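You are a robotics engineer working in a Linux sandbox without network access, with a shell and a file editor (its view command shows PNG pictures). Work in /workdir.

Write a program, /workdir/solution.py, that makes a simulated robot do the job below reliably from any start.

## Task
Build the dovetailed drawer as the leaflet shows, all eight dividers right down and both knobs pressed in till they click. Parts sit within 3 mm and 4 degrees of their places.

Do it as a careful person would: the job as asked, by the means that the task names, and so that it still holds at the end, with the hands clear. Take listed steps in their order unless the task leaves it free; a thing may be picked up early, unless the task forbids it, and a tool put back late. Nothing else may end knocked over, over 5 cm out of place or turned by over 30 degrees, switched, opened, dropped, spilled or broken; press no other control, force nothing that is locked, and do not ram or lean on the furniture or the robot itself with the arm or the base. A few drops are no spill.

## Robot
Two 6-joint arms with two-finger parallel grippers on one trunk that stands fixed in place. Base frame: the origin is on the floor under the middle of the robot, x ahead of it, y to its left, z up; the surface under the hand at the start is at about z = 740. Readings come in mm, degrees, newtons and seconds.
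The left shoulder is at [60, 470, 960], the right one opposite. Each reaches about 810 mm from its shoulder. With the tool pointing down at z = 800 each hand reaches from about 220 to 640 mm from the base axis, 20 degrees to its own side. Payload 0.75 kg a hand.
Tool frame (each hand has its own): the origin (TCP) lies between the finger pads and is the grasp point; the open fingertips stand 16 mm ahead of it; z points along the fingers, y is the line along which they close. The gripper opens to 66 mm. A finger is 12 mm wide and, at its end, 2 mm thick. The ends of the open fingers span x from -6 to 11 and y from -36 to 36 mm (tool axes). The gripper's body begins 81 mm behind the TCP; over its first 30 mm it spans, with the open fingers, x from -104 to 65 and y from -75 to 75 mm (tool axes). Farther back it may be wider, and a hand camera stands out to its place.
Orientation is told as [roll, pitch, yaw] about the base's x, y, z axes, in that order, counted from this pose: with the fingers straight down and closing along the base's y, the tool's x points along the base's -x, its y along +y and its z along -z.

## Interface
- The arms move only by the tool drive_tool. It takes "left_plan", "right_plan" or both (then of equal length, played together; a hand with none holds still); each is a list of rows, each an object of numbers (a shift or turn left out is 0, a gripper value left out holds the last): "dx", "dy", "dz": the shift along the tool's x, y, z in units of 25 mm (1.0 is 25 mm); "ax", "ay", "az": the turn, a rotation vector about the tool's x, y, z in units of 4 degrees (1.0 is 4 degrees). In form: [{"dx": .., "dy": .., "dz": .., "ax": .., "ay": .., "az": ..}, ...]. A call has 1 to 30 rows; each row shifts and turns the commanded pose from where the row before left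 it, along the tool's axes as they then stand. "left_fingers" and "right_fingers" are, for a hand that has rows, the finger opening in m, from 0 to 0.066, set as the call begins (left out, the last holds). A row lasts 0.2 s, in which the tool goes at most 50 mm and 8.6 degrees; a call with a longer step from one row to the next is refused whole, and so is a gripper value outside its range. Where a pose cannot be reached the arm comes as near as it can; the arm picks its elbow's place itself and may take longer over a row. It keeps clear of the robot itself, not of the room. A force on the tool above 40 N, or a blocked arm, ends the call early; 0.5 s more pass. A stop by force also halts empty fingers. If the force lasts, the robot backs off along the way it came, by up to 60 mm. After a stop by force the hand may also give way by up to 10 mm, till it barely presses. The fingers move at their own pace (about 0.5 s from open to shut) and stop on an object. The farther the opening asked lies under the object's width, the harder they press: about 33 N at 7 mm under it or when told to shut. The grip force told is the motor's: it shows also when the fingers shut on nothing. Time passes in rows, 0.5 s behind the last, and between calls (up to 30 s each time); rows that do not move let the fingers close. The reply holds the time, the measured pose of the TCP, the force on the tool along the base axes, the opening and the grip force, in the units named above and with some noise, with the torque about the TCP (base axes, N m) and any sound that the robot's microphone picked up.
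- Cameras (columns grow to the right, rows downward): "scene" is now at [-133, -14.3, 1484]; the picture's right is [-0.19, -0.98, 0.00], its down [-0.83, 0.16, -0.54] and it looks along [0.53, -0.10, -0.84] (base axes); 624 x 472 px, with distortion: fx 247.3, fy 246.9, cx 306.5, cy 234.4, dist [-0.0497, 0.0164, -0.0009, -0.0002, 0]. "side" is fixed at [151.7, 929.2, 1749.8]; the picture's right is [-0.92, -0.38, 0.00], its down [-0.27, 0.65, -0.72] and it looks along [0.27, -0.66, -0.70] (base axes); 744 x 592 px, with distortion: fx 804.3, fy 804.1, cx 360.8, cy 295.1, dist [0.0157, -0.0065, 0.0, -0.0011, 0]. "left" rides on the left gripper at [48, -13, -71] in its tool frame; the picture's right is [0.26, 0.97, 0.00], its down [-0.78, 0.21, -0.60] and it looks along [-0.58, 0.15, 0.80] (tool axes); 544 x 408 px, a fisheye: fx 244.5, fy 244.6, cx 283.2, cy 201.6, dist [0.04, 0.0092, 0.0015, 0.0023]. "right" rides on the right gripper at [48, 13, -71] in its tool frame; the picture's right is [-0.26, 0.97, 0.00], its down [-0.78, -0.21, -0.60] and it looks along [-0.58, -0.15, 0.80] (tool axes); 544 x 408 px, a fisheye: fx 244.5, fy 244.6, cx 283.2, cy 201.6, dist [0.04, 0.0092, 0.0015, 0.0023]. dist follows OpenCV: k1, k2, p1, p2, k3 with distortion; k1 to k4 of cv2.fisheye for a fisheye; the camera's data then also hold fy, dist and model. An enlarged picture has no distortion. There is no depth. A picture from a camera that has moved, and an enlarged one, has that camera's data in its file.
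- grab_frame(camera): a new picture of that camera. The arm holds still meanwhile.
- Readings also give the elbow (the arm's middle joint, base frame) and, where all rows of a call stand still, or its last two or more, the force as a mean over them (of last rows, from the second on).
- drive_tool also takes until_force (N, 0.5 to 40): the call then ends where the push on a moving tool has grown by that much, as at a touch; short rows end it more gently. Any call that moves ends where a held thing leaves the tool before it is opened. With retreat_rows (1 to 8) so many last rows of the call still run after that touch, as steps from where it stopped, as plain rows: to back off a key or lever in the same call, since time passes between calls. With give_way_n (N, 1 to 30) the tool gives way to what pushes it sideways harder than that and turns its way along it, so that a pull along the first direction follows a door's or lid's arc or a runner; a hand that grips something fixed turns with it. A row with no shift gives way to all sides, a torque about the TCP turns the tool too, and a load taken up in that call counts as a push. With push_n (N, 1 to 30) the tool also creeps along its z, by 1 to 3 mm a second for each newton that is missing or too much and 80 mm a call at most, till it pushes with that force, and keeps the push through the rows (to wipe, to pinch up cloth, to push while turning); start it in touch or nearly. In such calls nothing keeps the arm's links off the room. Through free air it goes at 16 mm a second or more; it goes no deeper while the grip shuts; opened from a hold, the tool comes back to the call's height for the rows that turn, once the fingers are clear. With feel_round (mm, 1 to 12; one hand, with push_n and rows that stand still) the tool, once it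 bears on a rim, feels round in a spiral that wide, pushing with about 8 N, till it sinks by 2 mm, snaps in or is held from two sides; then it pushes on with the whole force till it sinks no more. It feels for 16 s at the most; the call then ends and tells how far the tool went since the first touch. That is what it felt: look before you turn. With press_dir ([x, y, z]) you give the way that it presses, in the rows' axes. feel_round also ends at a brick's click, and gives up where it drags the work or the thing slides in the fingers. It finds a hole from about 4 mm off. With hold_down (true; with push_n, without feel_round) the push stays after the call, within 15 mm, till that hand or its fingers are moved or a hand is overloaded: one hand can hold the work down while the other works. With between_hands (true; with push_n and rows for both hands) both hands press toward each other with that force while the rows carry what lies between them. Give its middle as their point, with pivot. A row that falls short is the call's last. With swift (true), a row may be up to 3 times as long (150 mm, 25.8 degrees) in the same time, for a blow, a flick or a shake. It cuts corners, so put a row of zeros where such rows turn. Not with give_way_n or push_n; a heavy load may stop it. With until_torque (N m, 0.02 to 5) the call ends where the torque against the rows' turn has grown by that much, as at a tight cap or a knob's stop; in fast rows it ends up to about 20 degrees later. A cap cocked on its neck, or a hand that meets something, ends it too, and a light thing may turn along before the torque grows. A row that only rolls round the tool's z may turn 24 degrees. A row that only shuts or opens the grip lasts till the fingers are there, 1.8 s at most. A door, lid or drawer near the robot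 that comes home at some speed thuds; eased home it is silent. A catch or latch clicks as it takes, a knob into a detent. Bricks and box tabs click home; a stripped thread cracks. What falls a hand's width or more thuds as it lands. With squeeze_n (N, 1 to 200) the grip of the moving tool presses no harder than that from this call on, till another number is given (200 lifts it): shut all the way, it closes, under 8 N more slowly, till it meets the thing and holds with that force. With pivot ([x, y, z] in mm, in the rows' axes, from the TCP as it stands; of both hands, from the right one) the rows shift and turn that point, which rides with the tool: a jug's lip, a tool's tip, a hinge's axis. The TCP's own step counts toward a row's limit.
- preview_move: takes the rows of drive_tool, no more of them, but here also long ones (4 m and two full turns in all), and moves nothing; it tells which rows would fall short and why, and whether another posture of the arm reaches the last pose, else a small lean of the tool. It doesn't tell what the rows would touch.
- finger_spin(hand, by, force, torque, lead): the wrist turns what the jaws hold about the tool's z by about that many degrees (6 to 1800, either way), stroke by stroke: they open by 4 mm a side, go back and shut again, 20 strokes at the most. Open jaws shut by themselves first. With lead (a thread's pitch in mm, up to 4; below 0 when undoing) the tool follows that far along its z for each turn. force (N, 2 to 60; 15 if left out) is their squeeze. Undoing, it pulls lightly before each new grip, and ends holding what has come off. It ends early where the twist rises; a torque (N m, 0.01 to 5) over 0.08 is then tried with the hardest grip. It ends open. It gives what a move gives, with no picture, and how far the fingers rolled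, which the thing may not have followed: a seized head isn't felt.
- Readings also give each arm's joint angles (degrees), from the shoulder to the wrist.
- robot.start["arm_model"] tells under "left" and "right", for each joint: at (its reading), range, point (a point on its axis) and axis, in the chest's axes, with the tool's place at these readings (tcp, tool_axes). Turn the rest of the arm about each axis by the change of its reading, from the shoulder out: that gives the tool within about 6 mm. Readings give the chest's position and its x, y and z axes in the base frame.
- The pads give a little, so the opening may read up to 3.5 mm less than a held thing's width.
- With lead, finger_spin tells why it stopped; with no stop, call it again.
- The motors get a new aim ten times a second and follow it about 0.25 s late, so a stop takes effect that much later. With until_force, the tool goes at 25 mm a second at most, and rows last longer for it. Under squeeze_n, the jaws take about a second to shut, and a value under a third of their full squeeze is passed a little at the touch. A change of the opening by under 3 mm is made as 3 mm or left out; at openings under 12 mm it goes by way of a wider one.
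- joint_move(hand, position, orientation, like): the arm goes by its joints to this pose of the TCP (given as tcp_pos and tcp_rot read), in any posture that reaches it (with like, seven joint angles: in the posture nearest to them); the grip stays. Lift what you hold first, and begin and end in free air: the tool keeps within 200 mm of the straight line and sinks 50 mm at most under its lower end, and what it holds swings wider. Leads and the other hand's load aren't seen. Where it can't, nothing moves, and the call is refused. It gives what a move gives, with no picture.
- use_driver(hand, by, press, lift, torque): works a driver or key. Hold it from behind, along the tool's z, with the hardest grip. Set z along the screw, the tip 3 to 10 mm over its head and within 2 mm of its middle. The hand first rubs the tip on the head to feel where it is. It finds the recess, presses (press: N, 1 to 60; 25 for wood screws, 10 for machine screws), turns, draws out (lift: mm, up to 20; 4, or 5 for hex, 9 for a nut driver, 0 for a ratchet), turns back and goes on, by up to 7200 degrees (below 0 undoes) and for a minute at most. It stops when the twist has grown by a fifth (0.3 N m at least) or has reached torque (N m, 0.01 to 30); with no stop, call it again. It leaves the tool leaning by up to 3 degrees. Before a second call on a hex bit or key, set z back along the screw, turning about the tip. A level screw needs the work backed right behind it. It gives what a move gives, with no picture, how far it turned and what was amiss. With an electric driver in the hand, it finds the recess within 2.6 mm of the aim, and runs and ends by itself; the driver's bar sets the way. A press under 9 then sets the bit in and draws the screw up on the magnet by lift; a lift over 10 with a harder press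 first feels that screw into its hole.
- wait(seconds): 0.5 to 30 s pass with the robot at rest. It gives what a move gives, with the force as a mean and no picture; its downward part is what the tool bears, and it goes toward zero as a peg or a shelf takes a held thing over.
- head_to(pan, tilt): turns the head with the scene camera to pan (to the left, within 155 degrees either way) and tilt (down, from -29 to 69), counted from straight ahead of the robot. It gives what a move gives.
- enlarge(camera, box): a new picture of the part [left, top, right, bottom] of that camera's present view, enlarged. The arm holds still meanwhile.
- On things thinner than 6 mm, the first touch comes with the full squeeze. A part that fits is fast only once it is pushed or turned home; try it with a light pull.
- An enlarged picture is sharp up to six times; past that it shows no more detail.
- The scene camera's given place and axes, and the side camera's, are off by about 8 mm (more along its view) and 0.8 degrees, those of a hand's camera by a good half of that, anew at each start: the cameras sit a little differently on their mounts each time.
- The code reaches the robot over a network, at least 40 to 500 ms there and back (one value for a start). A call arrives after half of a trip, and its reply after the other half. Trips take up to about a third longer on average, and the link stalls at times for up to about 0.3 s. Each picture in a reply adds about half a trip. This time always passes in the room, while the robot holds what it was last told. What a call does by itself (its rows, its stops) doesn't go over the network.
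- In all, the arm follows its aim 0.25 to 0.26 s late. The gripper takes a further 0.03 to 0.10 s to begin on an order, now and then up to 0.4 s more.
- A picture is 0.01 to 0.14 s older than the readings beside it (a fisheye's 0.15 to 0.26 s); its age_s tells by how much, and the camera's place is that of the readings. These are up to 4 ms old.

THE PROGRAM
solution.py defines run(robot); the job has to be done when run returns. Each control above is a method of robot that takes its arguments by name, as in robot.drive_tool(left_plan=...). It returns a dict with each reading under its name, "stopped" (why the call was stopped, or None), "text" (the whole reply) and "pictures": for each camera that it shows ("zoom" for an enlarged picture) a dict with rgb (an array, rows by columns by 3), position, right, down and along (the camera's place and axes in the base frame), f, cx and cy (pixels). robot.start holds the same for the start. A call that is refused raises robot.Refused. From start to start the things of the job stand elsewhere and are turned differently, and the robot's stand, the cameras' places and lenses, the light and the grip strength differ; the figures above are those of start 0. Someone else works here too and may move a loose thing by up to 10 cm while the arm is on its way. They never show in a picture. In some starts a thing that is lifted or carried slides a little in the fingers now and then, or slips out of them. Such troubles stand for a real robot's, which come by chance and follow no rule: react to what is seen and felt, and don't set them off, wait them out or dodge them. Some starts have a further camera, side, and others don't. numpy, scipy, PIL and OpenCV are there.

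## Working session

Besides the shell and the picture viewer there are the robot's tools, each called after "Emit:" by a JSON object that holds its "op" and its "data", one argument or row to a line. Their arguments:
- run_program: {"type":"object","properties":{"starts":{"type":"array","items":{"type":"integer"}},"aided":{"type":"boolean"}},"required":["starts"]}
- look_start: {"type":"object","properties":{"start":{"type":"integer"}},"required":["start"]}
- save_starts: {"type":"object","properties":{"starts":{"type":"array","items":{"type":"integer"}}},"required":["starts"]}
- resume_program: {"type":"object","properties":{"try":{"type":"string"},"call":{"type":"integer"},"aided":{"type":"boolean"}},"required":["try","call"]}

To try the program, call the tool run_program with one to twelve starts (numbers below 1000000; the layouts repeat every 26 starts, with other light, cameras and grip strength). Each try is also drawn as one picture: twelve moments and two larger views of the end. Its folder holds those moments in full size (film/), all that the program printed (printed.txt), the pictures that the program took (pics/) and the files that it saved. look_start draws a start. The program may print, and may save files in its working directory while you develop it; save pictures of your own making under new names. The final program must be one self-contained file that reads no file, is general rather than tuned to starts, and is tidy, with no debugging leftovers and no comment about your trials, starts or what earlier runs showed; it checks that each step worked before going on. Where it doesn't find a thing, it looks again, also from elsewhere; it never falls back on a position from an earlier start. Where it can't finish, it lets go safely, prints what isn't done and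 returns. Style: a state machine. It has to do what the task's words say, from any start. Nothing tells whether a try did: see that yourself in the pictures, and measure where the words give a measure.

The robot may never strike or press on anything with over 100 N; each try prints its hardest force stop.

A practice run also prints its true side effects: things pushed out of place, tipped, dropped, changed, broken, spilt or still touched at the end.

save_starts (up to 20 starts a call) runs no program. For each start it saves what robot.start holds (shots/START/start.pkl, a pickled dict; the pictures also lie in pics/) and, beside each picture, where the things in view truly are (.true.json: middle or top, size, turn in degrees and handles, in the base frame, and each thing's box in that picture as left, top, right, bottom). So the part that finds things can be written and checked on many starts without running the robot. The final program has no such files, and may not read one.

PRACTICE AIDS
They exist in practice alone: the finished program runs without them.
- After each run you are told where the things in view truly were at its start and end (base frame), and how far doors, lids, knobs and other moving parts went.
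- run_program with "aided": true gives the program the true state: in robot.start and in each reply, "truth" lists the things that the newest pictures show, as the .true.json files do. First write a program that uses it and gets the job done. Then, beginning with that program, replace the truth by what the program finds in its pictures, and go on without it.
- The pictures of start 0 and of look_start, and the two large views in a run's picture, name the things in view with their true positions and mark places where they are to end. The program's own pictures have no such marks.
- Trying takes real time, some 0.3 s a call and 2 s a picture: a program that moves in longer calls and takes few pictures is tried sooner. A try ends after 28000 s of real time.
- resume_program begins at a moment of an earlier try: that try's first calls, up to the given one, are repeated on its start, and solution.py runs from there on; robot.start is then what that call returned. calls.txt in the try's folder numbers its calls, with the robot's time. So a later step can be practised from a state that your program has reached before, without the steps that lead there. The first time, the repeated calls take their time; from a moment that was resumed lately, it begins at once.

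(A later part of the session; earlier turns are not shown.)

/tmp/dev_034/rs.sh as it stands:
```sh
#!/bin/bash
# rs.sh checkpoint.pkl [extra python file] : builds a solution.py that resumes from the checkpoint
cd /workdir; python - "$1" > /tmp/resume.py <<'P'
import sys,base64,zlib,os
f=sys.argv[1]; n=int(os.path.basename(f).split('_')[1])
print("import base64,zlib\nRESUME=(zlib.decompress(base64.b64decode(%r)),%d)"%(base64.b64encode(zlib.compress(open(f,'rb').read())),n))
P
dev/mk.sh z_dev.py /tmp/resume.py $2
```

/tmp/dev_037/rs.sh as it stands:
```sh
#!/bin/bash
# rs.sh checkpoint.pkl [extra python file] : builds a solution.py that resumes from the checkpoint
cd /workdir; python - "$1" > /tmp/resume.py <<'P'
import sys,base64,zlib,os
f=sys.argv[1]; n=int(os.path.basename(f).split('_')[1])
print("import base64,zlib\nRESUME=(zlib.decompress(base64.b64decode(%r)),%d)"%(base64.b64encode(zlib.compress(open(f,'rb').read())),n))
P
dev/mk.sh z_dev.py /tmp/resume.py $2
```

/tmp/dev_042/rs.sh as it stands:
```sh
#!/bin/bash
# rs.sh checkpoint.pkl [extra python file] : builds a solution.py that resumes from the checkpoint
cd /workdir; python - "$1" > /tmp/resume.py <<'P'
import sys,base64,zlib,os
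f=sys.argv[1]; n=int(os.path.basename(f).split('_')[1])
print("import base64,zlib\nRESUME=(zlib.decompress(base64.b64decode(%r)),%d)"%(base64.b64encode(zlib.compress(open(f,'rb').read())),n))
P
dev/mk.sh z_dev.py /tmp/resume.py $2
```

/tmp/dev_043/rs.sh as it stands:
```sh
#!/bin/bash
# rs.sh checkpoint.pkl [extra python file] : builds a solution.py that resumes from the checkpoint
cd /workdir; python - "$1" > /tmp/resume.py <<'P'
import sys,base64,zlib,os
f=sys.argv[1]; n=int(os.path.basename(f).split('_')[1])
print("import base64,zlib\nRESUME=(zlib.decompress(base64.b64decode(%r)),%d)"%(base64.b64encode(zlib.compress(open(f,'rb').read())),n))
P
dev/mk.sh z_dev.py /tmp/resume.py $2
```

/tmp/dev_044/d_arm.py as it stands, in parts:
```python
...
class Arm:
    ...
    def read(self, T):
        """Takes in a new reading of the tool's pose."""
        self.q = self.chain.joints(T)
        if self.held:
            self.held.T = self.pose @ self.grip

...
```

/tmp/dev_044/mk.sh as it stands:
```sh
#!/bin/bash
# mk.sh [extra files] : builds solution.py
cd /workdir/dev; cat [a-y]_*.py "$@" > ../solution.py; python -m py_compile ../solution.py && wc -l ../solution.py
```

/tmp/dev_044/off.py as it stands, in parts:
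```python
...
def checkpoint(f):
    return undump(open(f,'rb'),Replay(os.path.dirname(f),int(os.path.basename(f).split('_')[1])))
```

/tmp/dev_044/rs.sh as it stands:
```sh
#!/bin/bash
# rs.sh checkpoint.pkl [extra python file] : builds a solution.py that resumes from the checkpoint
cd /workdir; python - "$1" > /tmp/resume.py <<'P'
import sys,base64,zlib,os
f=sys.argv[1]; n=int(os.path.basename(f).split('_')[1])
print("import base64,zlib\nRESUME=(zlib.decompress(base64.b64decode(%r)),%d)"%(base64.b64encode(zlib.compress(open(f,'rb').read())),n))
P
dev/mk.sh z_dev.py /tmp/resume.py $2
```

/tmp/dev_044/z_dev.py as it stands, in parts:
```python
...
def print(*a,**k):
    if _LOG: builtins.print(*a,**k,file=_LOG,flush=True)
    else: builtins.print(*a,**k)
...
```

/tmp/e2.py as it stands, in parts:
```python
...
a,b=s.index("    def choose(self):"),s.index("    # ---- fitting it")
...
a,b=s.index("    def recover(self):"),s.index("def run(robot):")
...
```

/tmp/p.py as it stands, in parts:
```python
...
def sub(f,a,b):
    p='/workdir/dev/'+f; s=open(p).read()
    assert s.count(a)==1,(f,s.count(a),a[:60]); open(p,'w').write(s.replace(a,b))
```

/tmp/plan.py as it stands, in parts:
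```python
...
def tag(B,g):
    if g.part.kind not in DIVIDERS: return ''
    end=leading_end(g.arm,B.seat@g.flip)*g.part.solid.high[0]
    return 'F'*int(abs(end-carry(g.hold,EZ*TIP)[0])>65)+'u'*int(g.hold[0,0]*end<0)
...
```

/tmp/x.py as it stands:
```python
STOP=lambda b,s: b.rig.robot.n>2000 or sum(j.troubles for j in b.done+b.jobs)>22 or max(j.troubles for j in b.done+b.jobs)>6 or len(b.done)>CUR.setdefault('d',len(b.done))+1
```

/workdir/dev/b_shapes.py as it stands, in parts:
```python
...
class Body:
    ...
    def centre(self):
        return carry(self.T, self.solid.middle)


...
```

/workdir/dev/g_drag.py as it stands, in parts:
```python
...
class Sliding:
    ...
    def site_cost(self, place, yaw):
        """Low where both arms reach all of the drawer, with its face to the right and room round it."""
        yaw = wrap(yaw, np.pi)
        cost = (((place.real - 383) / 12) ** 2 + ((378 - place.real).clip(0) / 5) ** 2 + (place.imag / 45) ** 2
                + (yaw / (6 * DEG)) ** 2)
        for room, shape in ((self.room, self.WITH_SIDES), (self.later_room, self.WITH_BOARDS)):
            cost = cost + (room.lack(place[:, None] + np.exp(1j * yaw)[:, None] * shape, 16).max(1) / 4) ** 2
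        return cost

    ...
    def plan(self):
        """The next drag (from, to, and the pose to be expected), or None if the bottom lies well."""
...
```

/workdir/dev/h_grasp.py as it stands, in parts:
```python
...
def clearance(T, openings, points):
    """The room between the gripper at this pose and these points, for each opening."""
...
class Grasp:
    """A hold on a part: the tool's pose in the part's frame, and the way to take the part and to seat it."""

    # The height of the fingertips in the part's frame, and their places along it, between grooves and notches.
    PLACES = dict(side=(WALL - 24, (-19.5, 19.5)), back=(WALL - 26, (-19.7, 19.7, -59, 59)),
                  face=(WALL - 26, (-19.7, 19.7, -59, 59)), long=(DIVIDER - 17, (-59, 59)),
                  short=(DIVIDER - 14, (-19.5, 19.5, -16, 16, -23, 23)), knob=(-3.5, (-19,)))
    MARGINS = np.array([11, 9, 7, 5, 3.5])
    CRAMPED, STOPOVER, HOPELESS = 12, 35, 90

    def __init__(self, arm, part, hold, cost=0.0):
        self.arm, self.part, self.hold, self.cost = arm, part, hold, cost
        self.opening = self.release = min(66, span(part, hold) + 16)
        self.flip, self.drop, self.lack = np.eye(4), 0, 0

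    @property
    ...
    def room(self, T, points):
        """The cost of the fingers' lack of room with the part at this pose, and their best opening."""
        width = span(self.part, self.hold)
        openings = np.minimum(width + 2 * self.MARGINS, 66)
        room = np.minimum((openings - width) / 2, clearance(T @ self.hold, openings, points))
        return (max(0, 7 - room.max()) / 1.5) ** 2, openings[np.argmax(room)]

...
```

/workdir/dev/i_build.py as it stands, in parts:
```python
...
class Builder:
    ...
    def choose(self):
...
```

```bash
cd /workdir; grep -v "^  move" runs/045_start102/log.txt | head -50 | cut -c1-150; dev/rs.sh runs/044_start99/ck_0666_search.pkl /tmp/x.py
```

```text
[457] search long divider 3 t=1057 real=0
   fallen long 0.71 [ 531.3  357.4  742.7] [-21.0  -0.0  89.2]
  look 459 corr [ 0.2  0.2  0.2 -0.1  0.1 -0.0] sup 0.81 part 0.00/0 pl 0.60 foc 0.60  1s
   fallen long 0.76 [ 531.1  357.1  743.0] [-20.9   0.1  89.2]
[460] choose long divider 3 t=1068 real=12
[460] draw_clear long divider 3 t=1068 real=14
  look 461 corr [-0.2  0.2 -0.0 -0.2 -0.0  0.0] sup 0.88 0.88 part 0.81/458 pl 0.76 foc 0.76  2s
[469] search long divider 3 t=1091 real=25
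   fallen long 0.67 [ 510.4  337.7  739.3] [-21.5  -0.3  90.1]
  look 472 corr [ 0.6  0.4  0.5 -0.1  0.1 -0.0] sup 0.84 part 0.00/0 pl 0.60 foc 0.60  2s
   fallen long 0.75 [ 507.3  335.8  743.1] [-21.2   0.1  89.8]
[473] choose long divider 3 t=1106 real=40
[473] reach long divider 3 t=1106 real=42
  grasp left tilt 0 at 59 open 60/54 cost 40.0 drop 0 top False inner False unseen True
  look 475 corr [ 0.5 -0.0 -0.3 -0.0 -0.1 -0.0] sup 0.85 0.86 part 0.83/485 pl 0.75 foc 0.75  2s
[477] take long divider 3 t=1118 real=48
  look 478 corr [ 0.0  0.4 -0.6  0.1  0.2 -0.0] sup 0.86 part 0.85/175 pl 0.73 foc 0.60  1s
  look 482 corr [ 0.1  0.2 -0.1 -0.2 -0.1 -0.0] sup 0.81 part 0.83/208 pl 0.79 foc 0.60 grip [-0.1  0.1 -0.0  0.0 -0.2  0.0]  off [164.3 229.0  71.7  
[483] bring long divider 3 t=1132 real=56
[483] hand_over long divider 3 t=1132 real=56
  look 484 corr [ 0.4 -0.4  0.1 -0.0 -0.0  0.2] sup 0.71 part 0.73/202 pl 0.72 foc 0.60 grip [-0.1 -0.2  0.1 -0.0 -0.2  0.0]  off [ 29.9 -99.7 164.5  
[485] reach long divider 3 t=1139 real=62
  grasp right tilt 35 at -59 open 28/20 cost 21.9 drop 0 top True inner True unseen False
  look 487 corr [ 0.2  0.0  0.3  0.0  0.0 -0.1] sup 0.60 0.77 part 0.61/508 pl 0.59 foc 0.59  3s
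[489] take long divider 3 t=1149 real=70
  look 490 corr [-0.2  0.3  0.2 -0.2 -0.1 -0.0] sup 0.62 part 0.54/229 pl 0.55 foc 0.60  2s
  look 497 corr [-0.2  0.0 -0.2  0.0 -0.1  0.0] sup 0.66 part 0.61/161 pl 0.51 foc 0.60 grip [ 0.3 -0.2  0.9 -0.1 -0.6 -0.1]  off [ 32.0 -98.7 167.4  
[498] bring long divider 3 t=1174 real=86
  look 499 corr [-0.1  0.1  0.2  0.1 -0.1 -0.2] sup 0.68 0.73 part 0.66/168 pl 0.66 foc 0.65 grip [-0.5 -0.1  1.0  0.2  0.7  0.0]  off [ 0.2 -1.0 66.5
     ends [ 0.2 -0.4 23.5  0.2 -1.5 19.5]
[501] start_divider long divider 3 t=1180 real=92
  look 502 corr [ 0.1 -0.1 -0.4 -0.0 -0.0  0.1] sup 0.67 0.76 part 0.64/198 pl 0.61 foc 0.70 grip [-0.0  0.0  0.1 -0.0  0.3 -0.1]  off [11.4 -1.4 57.2
     ends [-12.0  -1.7   4.5 -12.5  -1.3  20.0]
  look 509 corr [ 0.3 -0.2 -0.0 -0.1  0.0 -0.1] sup 0.70 0.72 part 0.61/209 pl 0.54 foc 0.69 grip [-0.1 -0.1 -0.2 -0.1 -0.6 -0.1]  off [ 0.6 -0.1 50.3
     ends [-0.6 -0.7 -5.4 -1.5  0.8 15.9]
[511] level_divider long divider 3 t=1200 real=115
  look 518 corr [ 0.1  0.1 -0.0 -0.0  0.1 -0.0] sup 0.68 0.72 part 0.57/170 pl 0.55 foc 0.69 grip [ 0.7  0.0  0.7  0.2 -2.6  0.0]  off [ 1.3 -0.7 37.7
     ends [ -0.8  -0.0 -13.1  -1.0  -1.3  -1.4]
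  look 527 corr [-0.8  0.3 -0.0 -0.0 -0.0  0.0] sup 0.69 0.71 part 0.55/159 pl 0.44 foc 0.70 grip [ 0.0 -0.0 -0.3  0.0 -0.5 -0.0]  off [ 0.9  0.0 32.8
     ends [ -0.8  -0.1 -13.4  -0.8   0.1 -11.1]
[529] lower_divider long divider 3 t=1245 real=182
  look 532 corr [ 0.2  0.4 -0.1 -0.1  0.0  0.1] sup 0.68 0.78 part 0.55/82 pl 0.54 foc 0.71 grip [-0.0 -0.0  0.0  0.0  0.2  0.0]  off [ 0.8  0.1 -0.9 
     ends [ -0.9  -0.1 -45.6  -0.9   0.0 -46.1]
[534] release long divider 3 t=1254 real=199
[536] check long divider 3 t=1261 real=203
  look 536 corr [-0.3 -0.2  0.4  0.1 -0.0 -0.0] sup 0.64 0.71 part 0.57/180 pl 0.55 foc 0.66  3s
checked long divider 3 [ 1.0  0.2 -0.5 -0.1 -0.4  0.1] [-1.4  0.4]  -> None
[538] choose short divider 1 t=1261 real=206
[538] reach short divider 1 t=1261 real=220
  grasp right tilt 35 at -16 open 20/24 cost 13.5 drop 13 top True inner True unseen False
2548 ../solution.py
```

Emit:
{"op": "resume_program", "data": {
  "try": "044_start99",
  "call": 666
}}

```text
start 99: the program ran to its end; ended at 1588 s after 115 calls; force stops 0; side effects: short holder is still touched; drawer cross1 is still touched; drawer cross2 is still touched; picture: runs/046_start99/film.png
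truly, at the start (base frame, mm): oak drawer bottom middle [600.0, 69.0, 745.0], turned -59.0 degrees; dovetailed side middle [569.0, 248.0, 768.0], turned -93.0 degrees; dovetailed side middle [575.0, -112.0, 768.0], turned 89.0 degrees; ash back board middle [468.0, 484.0, 768.0], turned -9.0 degrees; walnut face board middle [458.0, -342.0, 768.0], turned 180.0 degrees; long divider middle [590.0, 377.0, 767.0], turned -3.0 degrees; long divider middle [588.0, 342.0, 767.0], turned -3.0 degrees; long divider middle [586.0, 307.0, 767.0], turned -3.0 degrees; short divider middle [516.0, -154.0, 767.0], turned -1.0 degrees; short divider middle [515.0, -189.0, 767.0], turned -1.0 degrees; short divider middle [515.0, -224.0, 767.0], turned -1.0 degrees; short divider middle [514.0, -259.0, 767.0], turned -1.0 degrees; short divider middle [514.0, -294.0, 767.0], turned -1.0 degrees; turned knob middle [728.0, -217.0, 760.0], turned -90.0 degrees; turned knob middle [728.0, -277.0, 760.0], turned -90.0 degrees; narrow grooved holder middle [588.0, 342.0, 749.0], turned -93.0 degrees
truly, at the end (base frame, mm): oak drawer bottom middle [364.0, 16.0, 745.0], turned 1.0 degrees; dovetailed side middle [243.0, 14.0, 768.0], turned 1.0 degrees; dovetailed side middle [485.0, 18.0, 768.0], turned -179.0 degrees; ash back board middle [363.0, 101.0, 768.0], turned -179.0 degrees; walnut face board middle [365.0, -70.0, 768.0], turned 1.0 degrees; long divider middle [365.0, -23.0, 770.0], turned 1.0 degrees; long divider middle [364.0, 16.0, 770.0], turned 1.0 degrees; long divider middle [363.0, 55.0, 770.0], turned -179.0 degrees; short divider middle [443.0, 17.0, 770.0], turned 91.0 degrees; short divider middle [514.0, -204.0, 767.0], turned -1.0 degrees; short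 divider middle [514.0, -226.0, 761.0], turned -1.0 degrees; short divider middle [364.0, 15.0, 770.0], turned 91.0 degrees; short divider middle [403.0, 17.0, 770.0], turned -89.0 degrees; turned knob middle [307.0, -87.0, 768.0], turned 1.0 degrees; turned knob middle [425.0, -85.0, 768.0], turned 1.0 degrees; wide grooved holder middle [514.0, -240.0, 749.0], turned -91.0 degrees
END real 487 left 2 [('long divider 1', 1), ('long divider 3', 1), ('short divider 4', 7)]
```

```bash
cd /workdir; grep -v "^  move\|look" runs/046_start99/log.txt | head -40 | cut -c1-150; python - <<'E'
exec(open('/workdir/dev/off.py').read())
f=sorted(glob.glob('runs/046_start99/ck_*choose.pkl'))[0]
B=checkpoint(f).__self__; b=B.bench
for p in b.bodies:
    if p.kind=='short' and p not in b.built:
        g=B.plan(p,B.job); print(p.centre(),p in b.strays,g.cost,g.lack,g.opening,g.hold[0,2])
E
```

```text
[666] search short divider 4 t=1236 real=0
   fallen short 0.36 [ 506.9 -212.9  773.0] [ -1.1  -0.3 -73.2]
   fallen short 0.71 [ 516.2 -215.9  760.6] [ -0.7  -0.1 -88.2]
[669] choose short divider 4 t=1244 real=18
[669] reach short divider 4 t=1244 real=21
  grasp right tilt 0 at 20 open 60/54 cost 42.0 drop 0 top False inner False unseen False
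[674] take short divider 4 t=1263 real=37
short divider 4: the fingers have missed it
[678] recover short divider 4 t=1276 real=53
[682] survey short divider 4 t=1282 real=61
[687] choose short divider 4 t=1292 real=84
[687] search short divider 4 t=1292 real=84
   fallen short 0.67 [ 515.3 -216.9  761.4] [ -0.8  -0.0 -89.8]
   fallen short 0.70 [ 515.9 -217.4  760.6] [ -0.8  -0.1 -89.6]
[690] choose short divider 4 t=1310 real=108
[690] reach short divider 4 t=1310 real=112
  grasp right tilt 0 at 20 open 60/54 cost 44.2 drop 0 top False inner False unseen False
[695] take short divider 4 t=1329 real=133
short divider 4: the fingers have missed it
[701] recover short divider 4 t=1346 real=155
[705] survey short divider 4 t=1352 real=163
[710] choose short divider 4 t=1362 real=185
[710] search short divider 4 t=1362 real=185
   fallen short 0.57 [ 489.4 -209.6  790.7] [ -1.7   2.5 -87.5]
   fallen short 0.69 [ 515.7 -218.4  761.0] [ -1.0  -0.1 -90.8]
[713] choose short divider 4 t=1380 real=213
[713] reach short divider 4 t=1380 real=217
  grasp right tilt 0 at 20 open 60/54 cost 42.5 drop 0 top False inner False unseen False
[717] take short divider 4 t=1397 real=234
short divider 4: the fingers have missed it
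[721] recover short divider 4 t=1410 real=245
[725] survey short divider 4 t=1417 real=253
[730] choose short divider 4 t=1427 real=274
[730] search short divider 4 t=1427 real=274
   fallen short 0.68 [ 509.0 -219.0  767.9] [ -2.0   0.5 -89.0]
   fallen short 0.70 [ 515.2 -221.2  760.6] [ -2.0  -0.1 -92.6]
[733] choose short divider 4 t=1446 real=297
[733] reach short divider 4 t=1446 real=299
  grasp right tilt 0 at -20 open 60/54 cost 45.5 drop 0 top False inner True unseen False
[737] take short divider 4 t=1458 real=311
[ 517.00 -194.31  767.00] False 0.061015442006199544 0.0 28.0 0.08715574274765817
[ 516.21 -215.91  760.58] True 41.96423161509124 1.9564144525127891 60.0 0.0
```

```bash
cd /workdir; cat > /tmp/e.py <<'E'
exec(open('/tmp/p.py').read())
sub('h_grasp.py','MARGINS = np.array([11, 9, 7, 5, 3.5])','MARGINS = np.array([11, 9, 7, 5, 3.5, 0])')
sub('h_grasp.py','''        room = np.minimum((openings - width) / 2, clearance(T @ self.hold, openings, points))
''','''        clear = clearance(T @ self.hold, openings, points)
        shutting = np.minimum.accumulate(clear[::-1])[::-1]
        room = np.min([(openings - width) / 2, clear, 7 + 3 * shutting], axis=0)
''')
sub('h_grasp.py','openings[np.argmax(room)]','openings[np.argmax(room[:-1])]')
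E
python /tmp/e.py; sed -i 's/    end=leading_end(g.arm,B.seat@g.flip)\*g.part.solid.high\[0\]/    end=g.lead*g.part.solid.high[0]; S=B.seat@g.flip/; s/    return .F.\*int.*/    return "i"*int((S[:3,3]-g.arm.chain.shoulder)@S[:3,0]*end<0)+"u"*int(g.hold[0,0]*end<0)+"c"*int(g.cramped)/' /tmp/plan.py; python - <<'E'
exec(open('/workdir/dev/off.py').read())
f=sorted(glob.glob('runs/046_start99/ck_*choose.pkl'))[0]
B=checkpoint(f).__self__; b=B.bench
for p in b.bodies:
    if p.kind=='short' and p not in b.built:
        g=B.plan(p,B.job); print(p.centre(),p in b.strays,g.cost,g.lack,g.opening,g.hold[0,2],g.cramped)
E
dev/rs.sh runs/044_start99/ck_0666_search.pkl /tmp/x.py
```

```text
[ 517.00 -194.31  767.00] False 0.061015442006199544 0.0 28.0 0.08715574274765817 False
[ 516.21 -215.91  760.58] True 93.93905022334458 53.89639455064163 60.0 0.0 True
2550 ../solution.py
```

Emit:
{"op": "resume_program", "data": {
  "try": "044_start99",
  "call": 666
}}

```text
start 99: the program ran to its end; ended at 1595 s after 147 calls; force stops 0; side effects: none; picture: runs/047_start99/film.png
truly, at the start (base frame, mm): oak drawer bottom middle [600.0, 69.0, 745.0], turned -59.0 degrees; dovetailed side middle [569.0, 248.0, 768.0], turned -93.0 degrees; dovetailed side middle [575.0, -112.0, 768.0], turned 89.0 degrees; ash back board middle [468.0, 484.0, 768.0], turned -9.0 degrees; walnut face board middle [458.0, -342.0, 768.0], turned 180.0 degrees; long divider middle [590.0, 377.0, 767.0], turned -3.0 degrees; long divider middle [588.0, 342.0, 767.0], turned -3.0 degrees; long divider middle [586.0, 307.0, 767.0], turned -3.0 degrees; short divider middle [516.0, -154.0, 767.0], turned -1.0 degrees; short divider middle [515.0, -189.0, 767.0], turned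 -1.0 degrees; short divider middle [515.0, -224.0, 767.0], turned -1.0 degrees; short divider middle [514.0, -259.0, 767.0], turned -1.0 degrees; short divider middle [514.0, -294.0, 767.0], turned -1.0 degrees; turned knob middle [728.0, -217.0, 760.0], turned -90.0 degrees; turned knob middle [728.0, -277.0, 760.0], turned -90.0 degrees; narrow grooved holder middle [588.0, 342.0, 749.0], turned -93.0 degrees
truly, at the end (base frame, mm): oak drawer bottom middle [364.0, 16.0, 745.0], turned 1.0 degrees; dovetailed side middle [242.0, 15.0, 768.0], turned 1.0 degrees; dovetailed side middle [485.0, 18.0, 768.0], turned -179.0 degrees; ash back board middle [362.0, 101.0, 768.0], turned -179.0 degrees; walnut face board middle [365.0, -69.0, 768.0], turned 1.0 degrees; long divider middle [364.0, -23.0, 770.0], turned 1.0 degrees; long divider middle [363.0, 16.0, 770.0], turned 1.0 degrees; long divider middle [363.0, 55.0, 770.0], turned -179.0 degrees; short divider middle [442.0, 17.0, 770.0], turned 91.0 degrees; short divider middle [324.0, 16.0, 770.0], turned 91.0 degrees; short divider middle [284.0, 15.0, 770.0], turned 91.0 degrees; short divider middle [363.0, 16.0, 770.0], turned 91.0 degrees; short divider middle [403.0, 17.0, 770.0], turned -89.0 degrees; turned knob middle [306.0, -87.0, 768.0], turned 1.0 degrees; turned knob middle [424.0, -85.0, 768.0], turned 1.0 degrees; wide grooved holder middle [515.0, -220.0, 749.0], turned -91.0 degrees
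END real 500 left 0 [('long divider 1', 1), ('long divider 3', 1), ('short divider 4', 4)]
```

```bash
cd /workdir; grep -v "^  move\|look" runs/047_start99/log.txt | head -64 | cut -c1-130
```

```text
[666] search short divider 4 t=1236 real=0
   fallen short 0.70 [ 511.8 -214.2  765.4] [ -0.8   0.5 -90.0]
   fallen short 0.72 [ 516.1 -215.9  760.7] [ -0.7  -0.0 -88.4]
[669] choose short divider 4 t=1245 real=20
[669] reach short divider 4 t=1245 real=23
  grasp right tilt 5 at -20 open 28/28 cost 0.1 drop 0 top True inner True unseen False
short divider 4: the short is not where it should be (support 0.12)
[673] recover short divider 4 t=1258 real=36
[675] survey short divider 4 t=1261 real=39
[679] choose short divider 4 t=1266 real=55
[679] search short divider 4 t=1266 real=55
   fallen short 0.68 [ 513.0 -214.7  764.1] [ -0.7   0.2 -89.3]
   fallen short 0.71 [ 516.0 -216.0  760.7] [ -0.5  -0.1 -89.5]
[682] choose short divider 4 t=1284 real=84
[682] reach short divider 4 t=1284 real=87
  grasp right tilt 5 at -20 open 28/28 cost 0.1 drop 0 top True inner True unseen False
short divider 4: the short is not where it should be (support 0.11)
[686] recover short divider 4 t=1297 real=101
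[688] survey short divider 4 t=1300 real=104
[692] choose short divider 4 t=1305 real=117
[692] search short divider 4 t=1305 real=117
   fallen short 0.50 [ 515.3 -216.1  763.8] [ -0.7   0.2 -75.0]
   fallen short 0.59 [ 515.9 -215.7  761.1] [ -0.9  -0.0 -89.5]
[695] choose short divider 4 t=1324 real=145
[695] search short divider 4 t=1324 real=145
   fallen short 0.59 [ 495.6 -188.2  785.4] [ -0.4  -1.8 165.4]
   fallen short 0.45 [ 512.1 -192.3  768.6] [ -0.8  -1.2 168.1]
short divider 4: the fallen short is not to be seen
[699] recover short divider 4 t=1344 real=172
[702] survey short divider 4 t=1355 real=179
[706] choose short divider 4 t=1360 real=194
[706] search short divider 4 t=1360 real=194
   fallen short 0.54 [ 516.5 -216.6  760.3] [ -0.8  -0.1 -89.2]
   fallen short 0.62 [ 515.7 -215.9  761.2] [ -0.9  -0.0 -90.5]
[709] choose short divider 4 t=1377 real=219
[709] search short divider 4 t=1377 real=219
   fallen short 0.71 [ 494.8 -187.8  786.6] [ -1.7   3.1 -14.6]
   fallen short 0.68 [ 516.3 -193.0  767.1] [ -0.9   0.0 -13.6]
[713] choose short divider 4 t=1396 real=241
[713] reach short divider 4 t=1396 real=244
  grasp right tilt 5 at -20 open 28/28 cost 0.5 drop 0 top True inner True unseen False
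[717] take short divider 4 t=1409 real=256
[723] bring short divider 4 t=1420 real=271
     ends [-0.1 -1.0 25.0 -0.1 -1.9 25.8]
[726] start_divider short divider 4 t=1426 real=282
     ends [-12.9   0.2   5.1 -13.9   0.3  22.9]
     ends [ 1.4 -0.9 -5.3  0.2 -1.6 14.1]
[737] level_divider short divider 4 t=1444 real=310
     ends [-0.2 -0.7 -9.1 -0.2 -0.6 -7.3]
[746] lower_divider short divider 4 t=1465 real=334
     ends [  0.8  -0.2 -46.2   0.8  -0.1 -45.1]
[751] release short divider 4 t=1471 real=344
[753] check short divider 4 t=1476 real=349
checked short divider 4 [-0.8 -0.0 -0.2  0.1 -0.0 -0.0] [-0.3 -0.2]  -> None
[755] choose short divider 5 t=1476 real=352
[755] reach short divider 5 t=1476 real=355
  grasp right tilt -5 at -20 open 60/54 cost 45.6 drop 0 top False inner True unseen True
[759] take short divider 5 t=1488 real=362
[765] bring short divider 5 t=1499 real=370
[765] hand_over short divider 5 t=1499 real=370
[767] reach short divider 5 t=1503 real=376
  grasp left tilt -5 at 16 open 28/28 cost 10.8 drop 0 top True inner True unseen True
[771] take short divider 5 t=1512 real=384
[782] bring short divider 5 t=1539 real=403
```

```bash
cd /workdir; dev/rs.sh runs/044_start84/ck_0157_survey.pkl /tmp/x.py
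```

```text
2550 ../solution.py
```

Emit:
{"op": "resume_program", "data": {
  "try": "044_start84",
  "call": 157
}}

```text
start 84: the program ran to its end; ended at 528 s after 103 calls; force stops 0; side effects: none; picture: runs/048_start84/film.png
truly, at the start (base frame, mm): oak drawer bottom middle [409.0, 55.0, 745.0], turned 51.0 degrees; dovetailed side middle [484.0, 240.0, 768.0], turned -94.0 degrees; dovetailed side middle [516.0, -124.0, 768.0], turned 93.0 degrees; ash back board middle [693.0, 521.0, 768.0], turned 7.0 degrees; walnut face board middle [637.0, -390.0, 768.0], turned 166.0 degrees; long divider middle [486.0, 416.0, 767.0], turned -6.0 degrees; long divider middle [482.0, 381.0, 767.0], turned -6.0 degrees; long divider middle [478.0, 346.0, 767.0], turned -6.0 degrees; short divider middle [492.0, -169.0, 767.0], turned -3.0 degrees; short divider middle [490.0, -204.0, 767.0], turned -3.0 degrees; short divider middle [488.0, -239.0, 767.0], turned -3.0 degrees; short divider middle [486.0, -274.0, 767.0], turned -3.0 degrees; short divider middle [484.0, -308.0, 767.0], turned -3.0 degrees; turned knob middle [716.0, -211.0, 760.0], turned -51.0 degrees; turned knob middle [753.0, -258.0, 760.0], turned -51.0 degrees; narrow grooved holder middle [482.0, 381.0, 749.0], turned -96.0 degrees
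truly, at the end (base frame, mm): oak drawer bottom middle [384.0, 16.0, 745.0], turned 8.0 degrees; dovetailed side middle [504.0, 32.0, 768.0], turned -172.0 degrees; dovetailed side middle [264.0, -1.0, 768.0], turned 8.0 degrees; ash back board middle [373.0, 98.0, 768.0], turned -172.0 degrees; walnut face board middle [396.0, -68.0, 768.0], turned 8.0 degrees; long divider middle [486.0, 416.0, 767.0], turned -6.0 degrees; long divider middle [482.0, 381.0, 767.0], turned -6.0 degrees; long divider middle [478.0, 346.0, 767.0], turned -6.0 degrees; short divider middle [492.0, -169.0, 767.0], turned -3.0 degrees; short divider middle [490.0, -204.0, 767.0], turned -3.0 degrees; short divider middle [488.0, -239.0, 767.0], turned -3.0 degrees; short divider middle [486.0, -274.0, 767.0], turned -3.0 degrees; short divider middle [484.0, -308.0, 767.0], turned -3.0 degrees; turned knob middle [716.0, -211.0, 760.0], turned -51.0 degrees; turned knob middle [753.0, -258.0, 760.0], turned -51.0 degrees; wide grooved holder middle [488.0, -239.0, 749.0], turned -93.0 degrees
END real 261 left 10 [('the near side', 1), ('the back', 2)]
```

```bash
cd /workdir; grep -v "^  move\|look" runs/048_start84/log.txt | head -12 | cut -c1-130; (python /tmp/plan.py "range(0,26,2)" > /tmp/a.txt & python /tmp/plan.py "range(1,26,2)" > /tmp/b.txt; wait); sort -n /tmp/a.txt /tmp/b.txt
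```

```text
[157] survey the back t=334 real=0
[161] choose the back t=339 real=18
[161] search the back t=339 real=18
   fallen back 0.56 [ 683.3  531.5  770.2] [ 10.3   1.1  17.4]
   fallen back 0.89 [ 689.5  541.4  768.6] [ 9.8  0.0  0.3]
[164] choose the back t=357 real=42
[164] reach the back t=357 real=43
  grasp left tilt 20 at -20 open 38/38 cost 1.4 drop 0 top True inner False unseen False
[168] take the back t=368 real=52
[176] bring the back t=383 real=67
[180] start_board the back t=393 real=80
[191] catch_second_tail the back t=412 real=105
Still running in the background as job /tmp/bash_jobs.1000/b5043267f62d (pid 11151).
```

```bash
cd /workdir; sort -n /tmp/a.txt /tmp/b.txt; grep -v "^  move" runs/048_start84/log.txt | sed -n 14,40p | cut -c1-190
```

```text
 0 drags 1 cost  0.6 site 385   25   3 |  2  2  0  0  3  3  3  1  0  4i  1i  1i  0i  0i 40s
 1 drags 2 cost  0.4 site 382   17   3 |  2  0  0  0  0  0  3  1  0  2i  1i  0i  0i  0i 45s
 2 drags 1 cost  0.3 site 382  -17  -2 |  2  0  0  0  5  7  7i  3  1  1i  0i  0i  0i  0i 38s
 3 drags 4 cost  0.0 site 383   -1   1 |  3  0  0  0  0  0  7i  2  1  1i  1i  0i  0i  0i 46s
 4 drags 1 cost  0.0 site 384   -2   0 |  3  0  0  1  0  0  7i  2  1  1i  1i  0i  0i  0i 44s
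 5 drags 3 cost  0.1 site 383   -9  -1 |  2  0  0  0  0  0  7i  2  1  1i  0i  0i  0i  0i 45s
 6 drags 2 cost  0.2 site 382   15   2 |  2  1  1  1  5  9  3  1  0  2i  1i  0i  0i  0i 43s
 7 drags 1 cost  0.2 site 383   17   2 |  4  0  0  0  0  0  3  1  0  2i  1i  0i  0i  0i 48s
 8 drags 2 cost  1.1 site 387    7  -6 |  2  1  0  0  0  0  4  2  1  1i  1i  0i  0i  0i 42s
 9 drags 1 cost  0.5 site 383   14   4 |  4  6  0  0  2  2  3  1  0  2i  1i  0i  0i  0i 41s
10 drags 1 cost  0.6 site 379  -21   3 |  3  1  0  0  2  5  8i  3  1  1i  0i  0i  0i  0i 42s
11 drags 1 cost  0.2 site 383   18  -0 |  2  0  0  0  1  3  3  1  0  2i  1i  0i  0i  0i 44s
12 drags 1 cost  0.5 site 385  -25  -3 |  2  0  0  0  3  4  7i  3  1  1i  0i  0i  0i  0i 40s
13 drags 2 cost  0.0 site 383   -0  -1 |  3  0  1  0  1  1  7i  2  1  1i  1i  0i  0i  0i 39s
14 drags 1 cost  1.4 site 381   38   5 |  1  2  0  1  3  4  2  1  0  5i  2i  1i  0i  0i 37s
15 drags 1 cost  1.2 site 381   36   4 |  1  3  0  0  3  3  2  1  0  5i  1i  1i  0i  0i 44s
16 drags 1 cost  0.2 site 384   16   2 |  2  0  1  0  2  3  5  3  1  2i  1i  0i  0i  0i 35s
17 drags 4 cost  0.0 site 383    1  -1 |  3  1  0  0  1  1  7i  2  1  1i  1i  0i  0i  0i 46s
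18 drags 2 cost  0.1 site 383   10   2 |  2  1  0  0  1  3  4  2  2  2i  1i  0i  0i  0i 39s
19 drags 1 cost  4.0 site 379   72   7 |  1 37(stop 317 -49 180)  0  2  0  1  0  1  0  0 14di  5i  2i  1i  0i 56s
20 drags 2 cost  0.0 site 383   -1   1 |  3  1  0  0  3  3  7i  2  1  1i  1i  0i  0i  0i 39s
21 drags 2 cost  0.3 site 382   23  -1 |  4  0  0  0  4  6  2  1  0  2i  1i  0i  0i  0i 39s
22 drags 1 cost  0.1 site 383    8   1 |  2  0  0  0  1  2  4  1  0  2i  1i  0i  0i  0i 42s
23 drags 1 cost  0.1 site 383  -10  -1 |  3  0  0  0  0  1  7i  2  1  1i  0i  0i  0i  0i 46s
24 drags 2 cost  2.0 site 384   63  -0 |  1  1  0  3  5 33  1  0  0 11i  3i  1i  1i  0i 53s
25 drags 1 cost  0.9 site 380   22  -5 |  3  0  0  0  0  0  2  1  0  1i  1i  0i  0i  0i 44s
[176] bring the back t=383 real=67
  look 178 corr [ 0.2  1.8 -0.2  0.2  0.3 -0.1] sup 0.65 0.83 part 0.72/671 pl 0.71 foc 0.78 grip [ 0.2 -0.0 -0.1 -0.2  0.1 -0.0]  off [ -1.6 -11.7  76.7  -0.1  -0.0   0.4] 3s
[180] start_board the back t=393 real=80
  look 181 corr [ 0.0  0.7 -0.3  0.0 -0.1 -0.1] sup 0.65 0.84 part 0.72/662 pl 0.71 foc 0.80 grip [-0.0  0.0  0.0 -0.0  0.0 -0.0]  off [ 0.9 -5.3 64.5 -0.0  0.3 -0.1] 3s
  look 189 corr [-0.0  0.5 -0.0 -0.0 -0.0 -0.0] sup 0.67 0.83 part 0.73/671 pl 0.72 foc 0.81 grip [-0.0 -0.0 -0.1  0.1 -0.1 -0.1]  off [ 2.7 -1.4 55.2  0.2 -0.2 -0.1] 3s
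[191] catch_second_tail the back t=412 real=105
the back: it stands on the tails
[191] recover the back t=412 real=105
[193] bring the back t=416 real=109
  look 194 corr [-0.2  0.6 -0.2  0.0 -0.1 -0.1] sup 0.65 0.84 part 0.73/657 pl 0.72 foc 0.79 grip [ 0.0  0.0  0.0  0.0  0.0 -0.0]  off [ -1.4 -11.1  79.4   0.1   0.2  -0.2] 3s
[196] start_board the back t=418 real=114
  look 197 corr [-0.0  0.5 -0.2  0.0 -0.0 -0.0] sup 0.66 0.84 part 0.72/656 pl 0.71 foc 0.79 grip [ 0.0 -0.0 -0.1 -0.0 -0.0  0.0]  off [-2.7 -5.0 65.0  0.1  0.4 -0.3] 3s
  look 204 corr [-0.2  0.4 -0.0  0.1 -0.1  0.0] sup 0.68 0.76 part 0.74/668 pl 0.73 foc 0.63 grip [-0.1  0.0  0.1  0.0 -0.0 -0.0]  off [-0.3 -1.7 43.3 -0.3 -0.2 -0.1] 3s
[206] lower_board the back t=434 real=136
  look 214 corr [-0.3  0.5  0.1  0.1 -0.1  0.0] sup 0.71 0.82 part 0.75/629 pl 0.74 foc 0.75 grip [-0.0 -0.0  0.0  0.0 -0.1 -0.0]  off [-0.6 -0.5 -0.3 -0.1 -0.1  0.0] 3s
[216] release the back t=448 real=162
[218] check the back t=453 real=165
  look 218 corr [-0.3  0.3 -0.1  0.0 -0.0  0.1] sup 0.74 0.83 part 0.79/662 pl 0.79 foc 0.77  3s
checked the back [-0.3 -0.3 -0.3  0.1 -0.2 -0.0] [-0.7  0.2]  -> None
[220] choose the face t=453 real=168
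[220] reach the face t=453 real=168
  grasp right tilt -5 at 20 open 40/40 cost 0.7 drop 0 top True inner False unseen False
  look 224 corr [ 1.4 -1.7  0.2  0.8 -0.2  0.2] sup 0.64 0.74 part 0.66/708 pl 0.65 foc 0.65  3s
[226] take the face t=471 real=182
  look 227 corr [-0.1  0.4  1.2 -0.4  0.2 -0.0] sup 0.67 part 0.69/421 pl 0.68 foc 0.60  1s
  look 231 corr [-0.1 -0.2  0.1  0.0 -0.1  0.0] sup 0.57 part 0.54/420 pl 0.54 foc 0.60 grip [-0.7 -0.3 -0.9 -0.4 -0.1 -0.2]  off [ 193.5 -353.4   79.2    0.1   -0.2  158.1] 2s
[232] bring the face t=481 real=193
```

```bash
cd /workdir; sed -i 's|(place.imag / 45) \*\* 2|((place.imag - 12) / 40) ** 2|' dev/g_drag.py; grep -n "place.imag - 12" dev/g_drag.py | wc -l; cat > /tmp/x.py <<'E'
STOP=lambda b,s: b.rig.robot.n>2000 or sum(j.troubles for j in b.done+b.jobs)>22 or max(j.troubles for j in b.done+b.jobs)>7
E
dev/mk.sh z_dev.py /tmp/x.py; df -h /workdir | tail -1
```

```text
1
2548 ../solution.py
/dev/vda        252G  7.1G   75G   9% /
```

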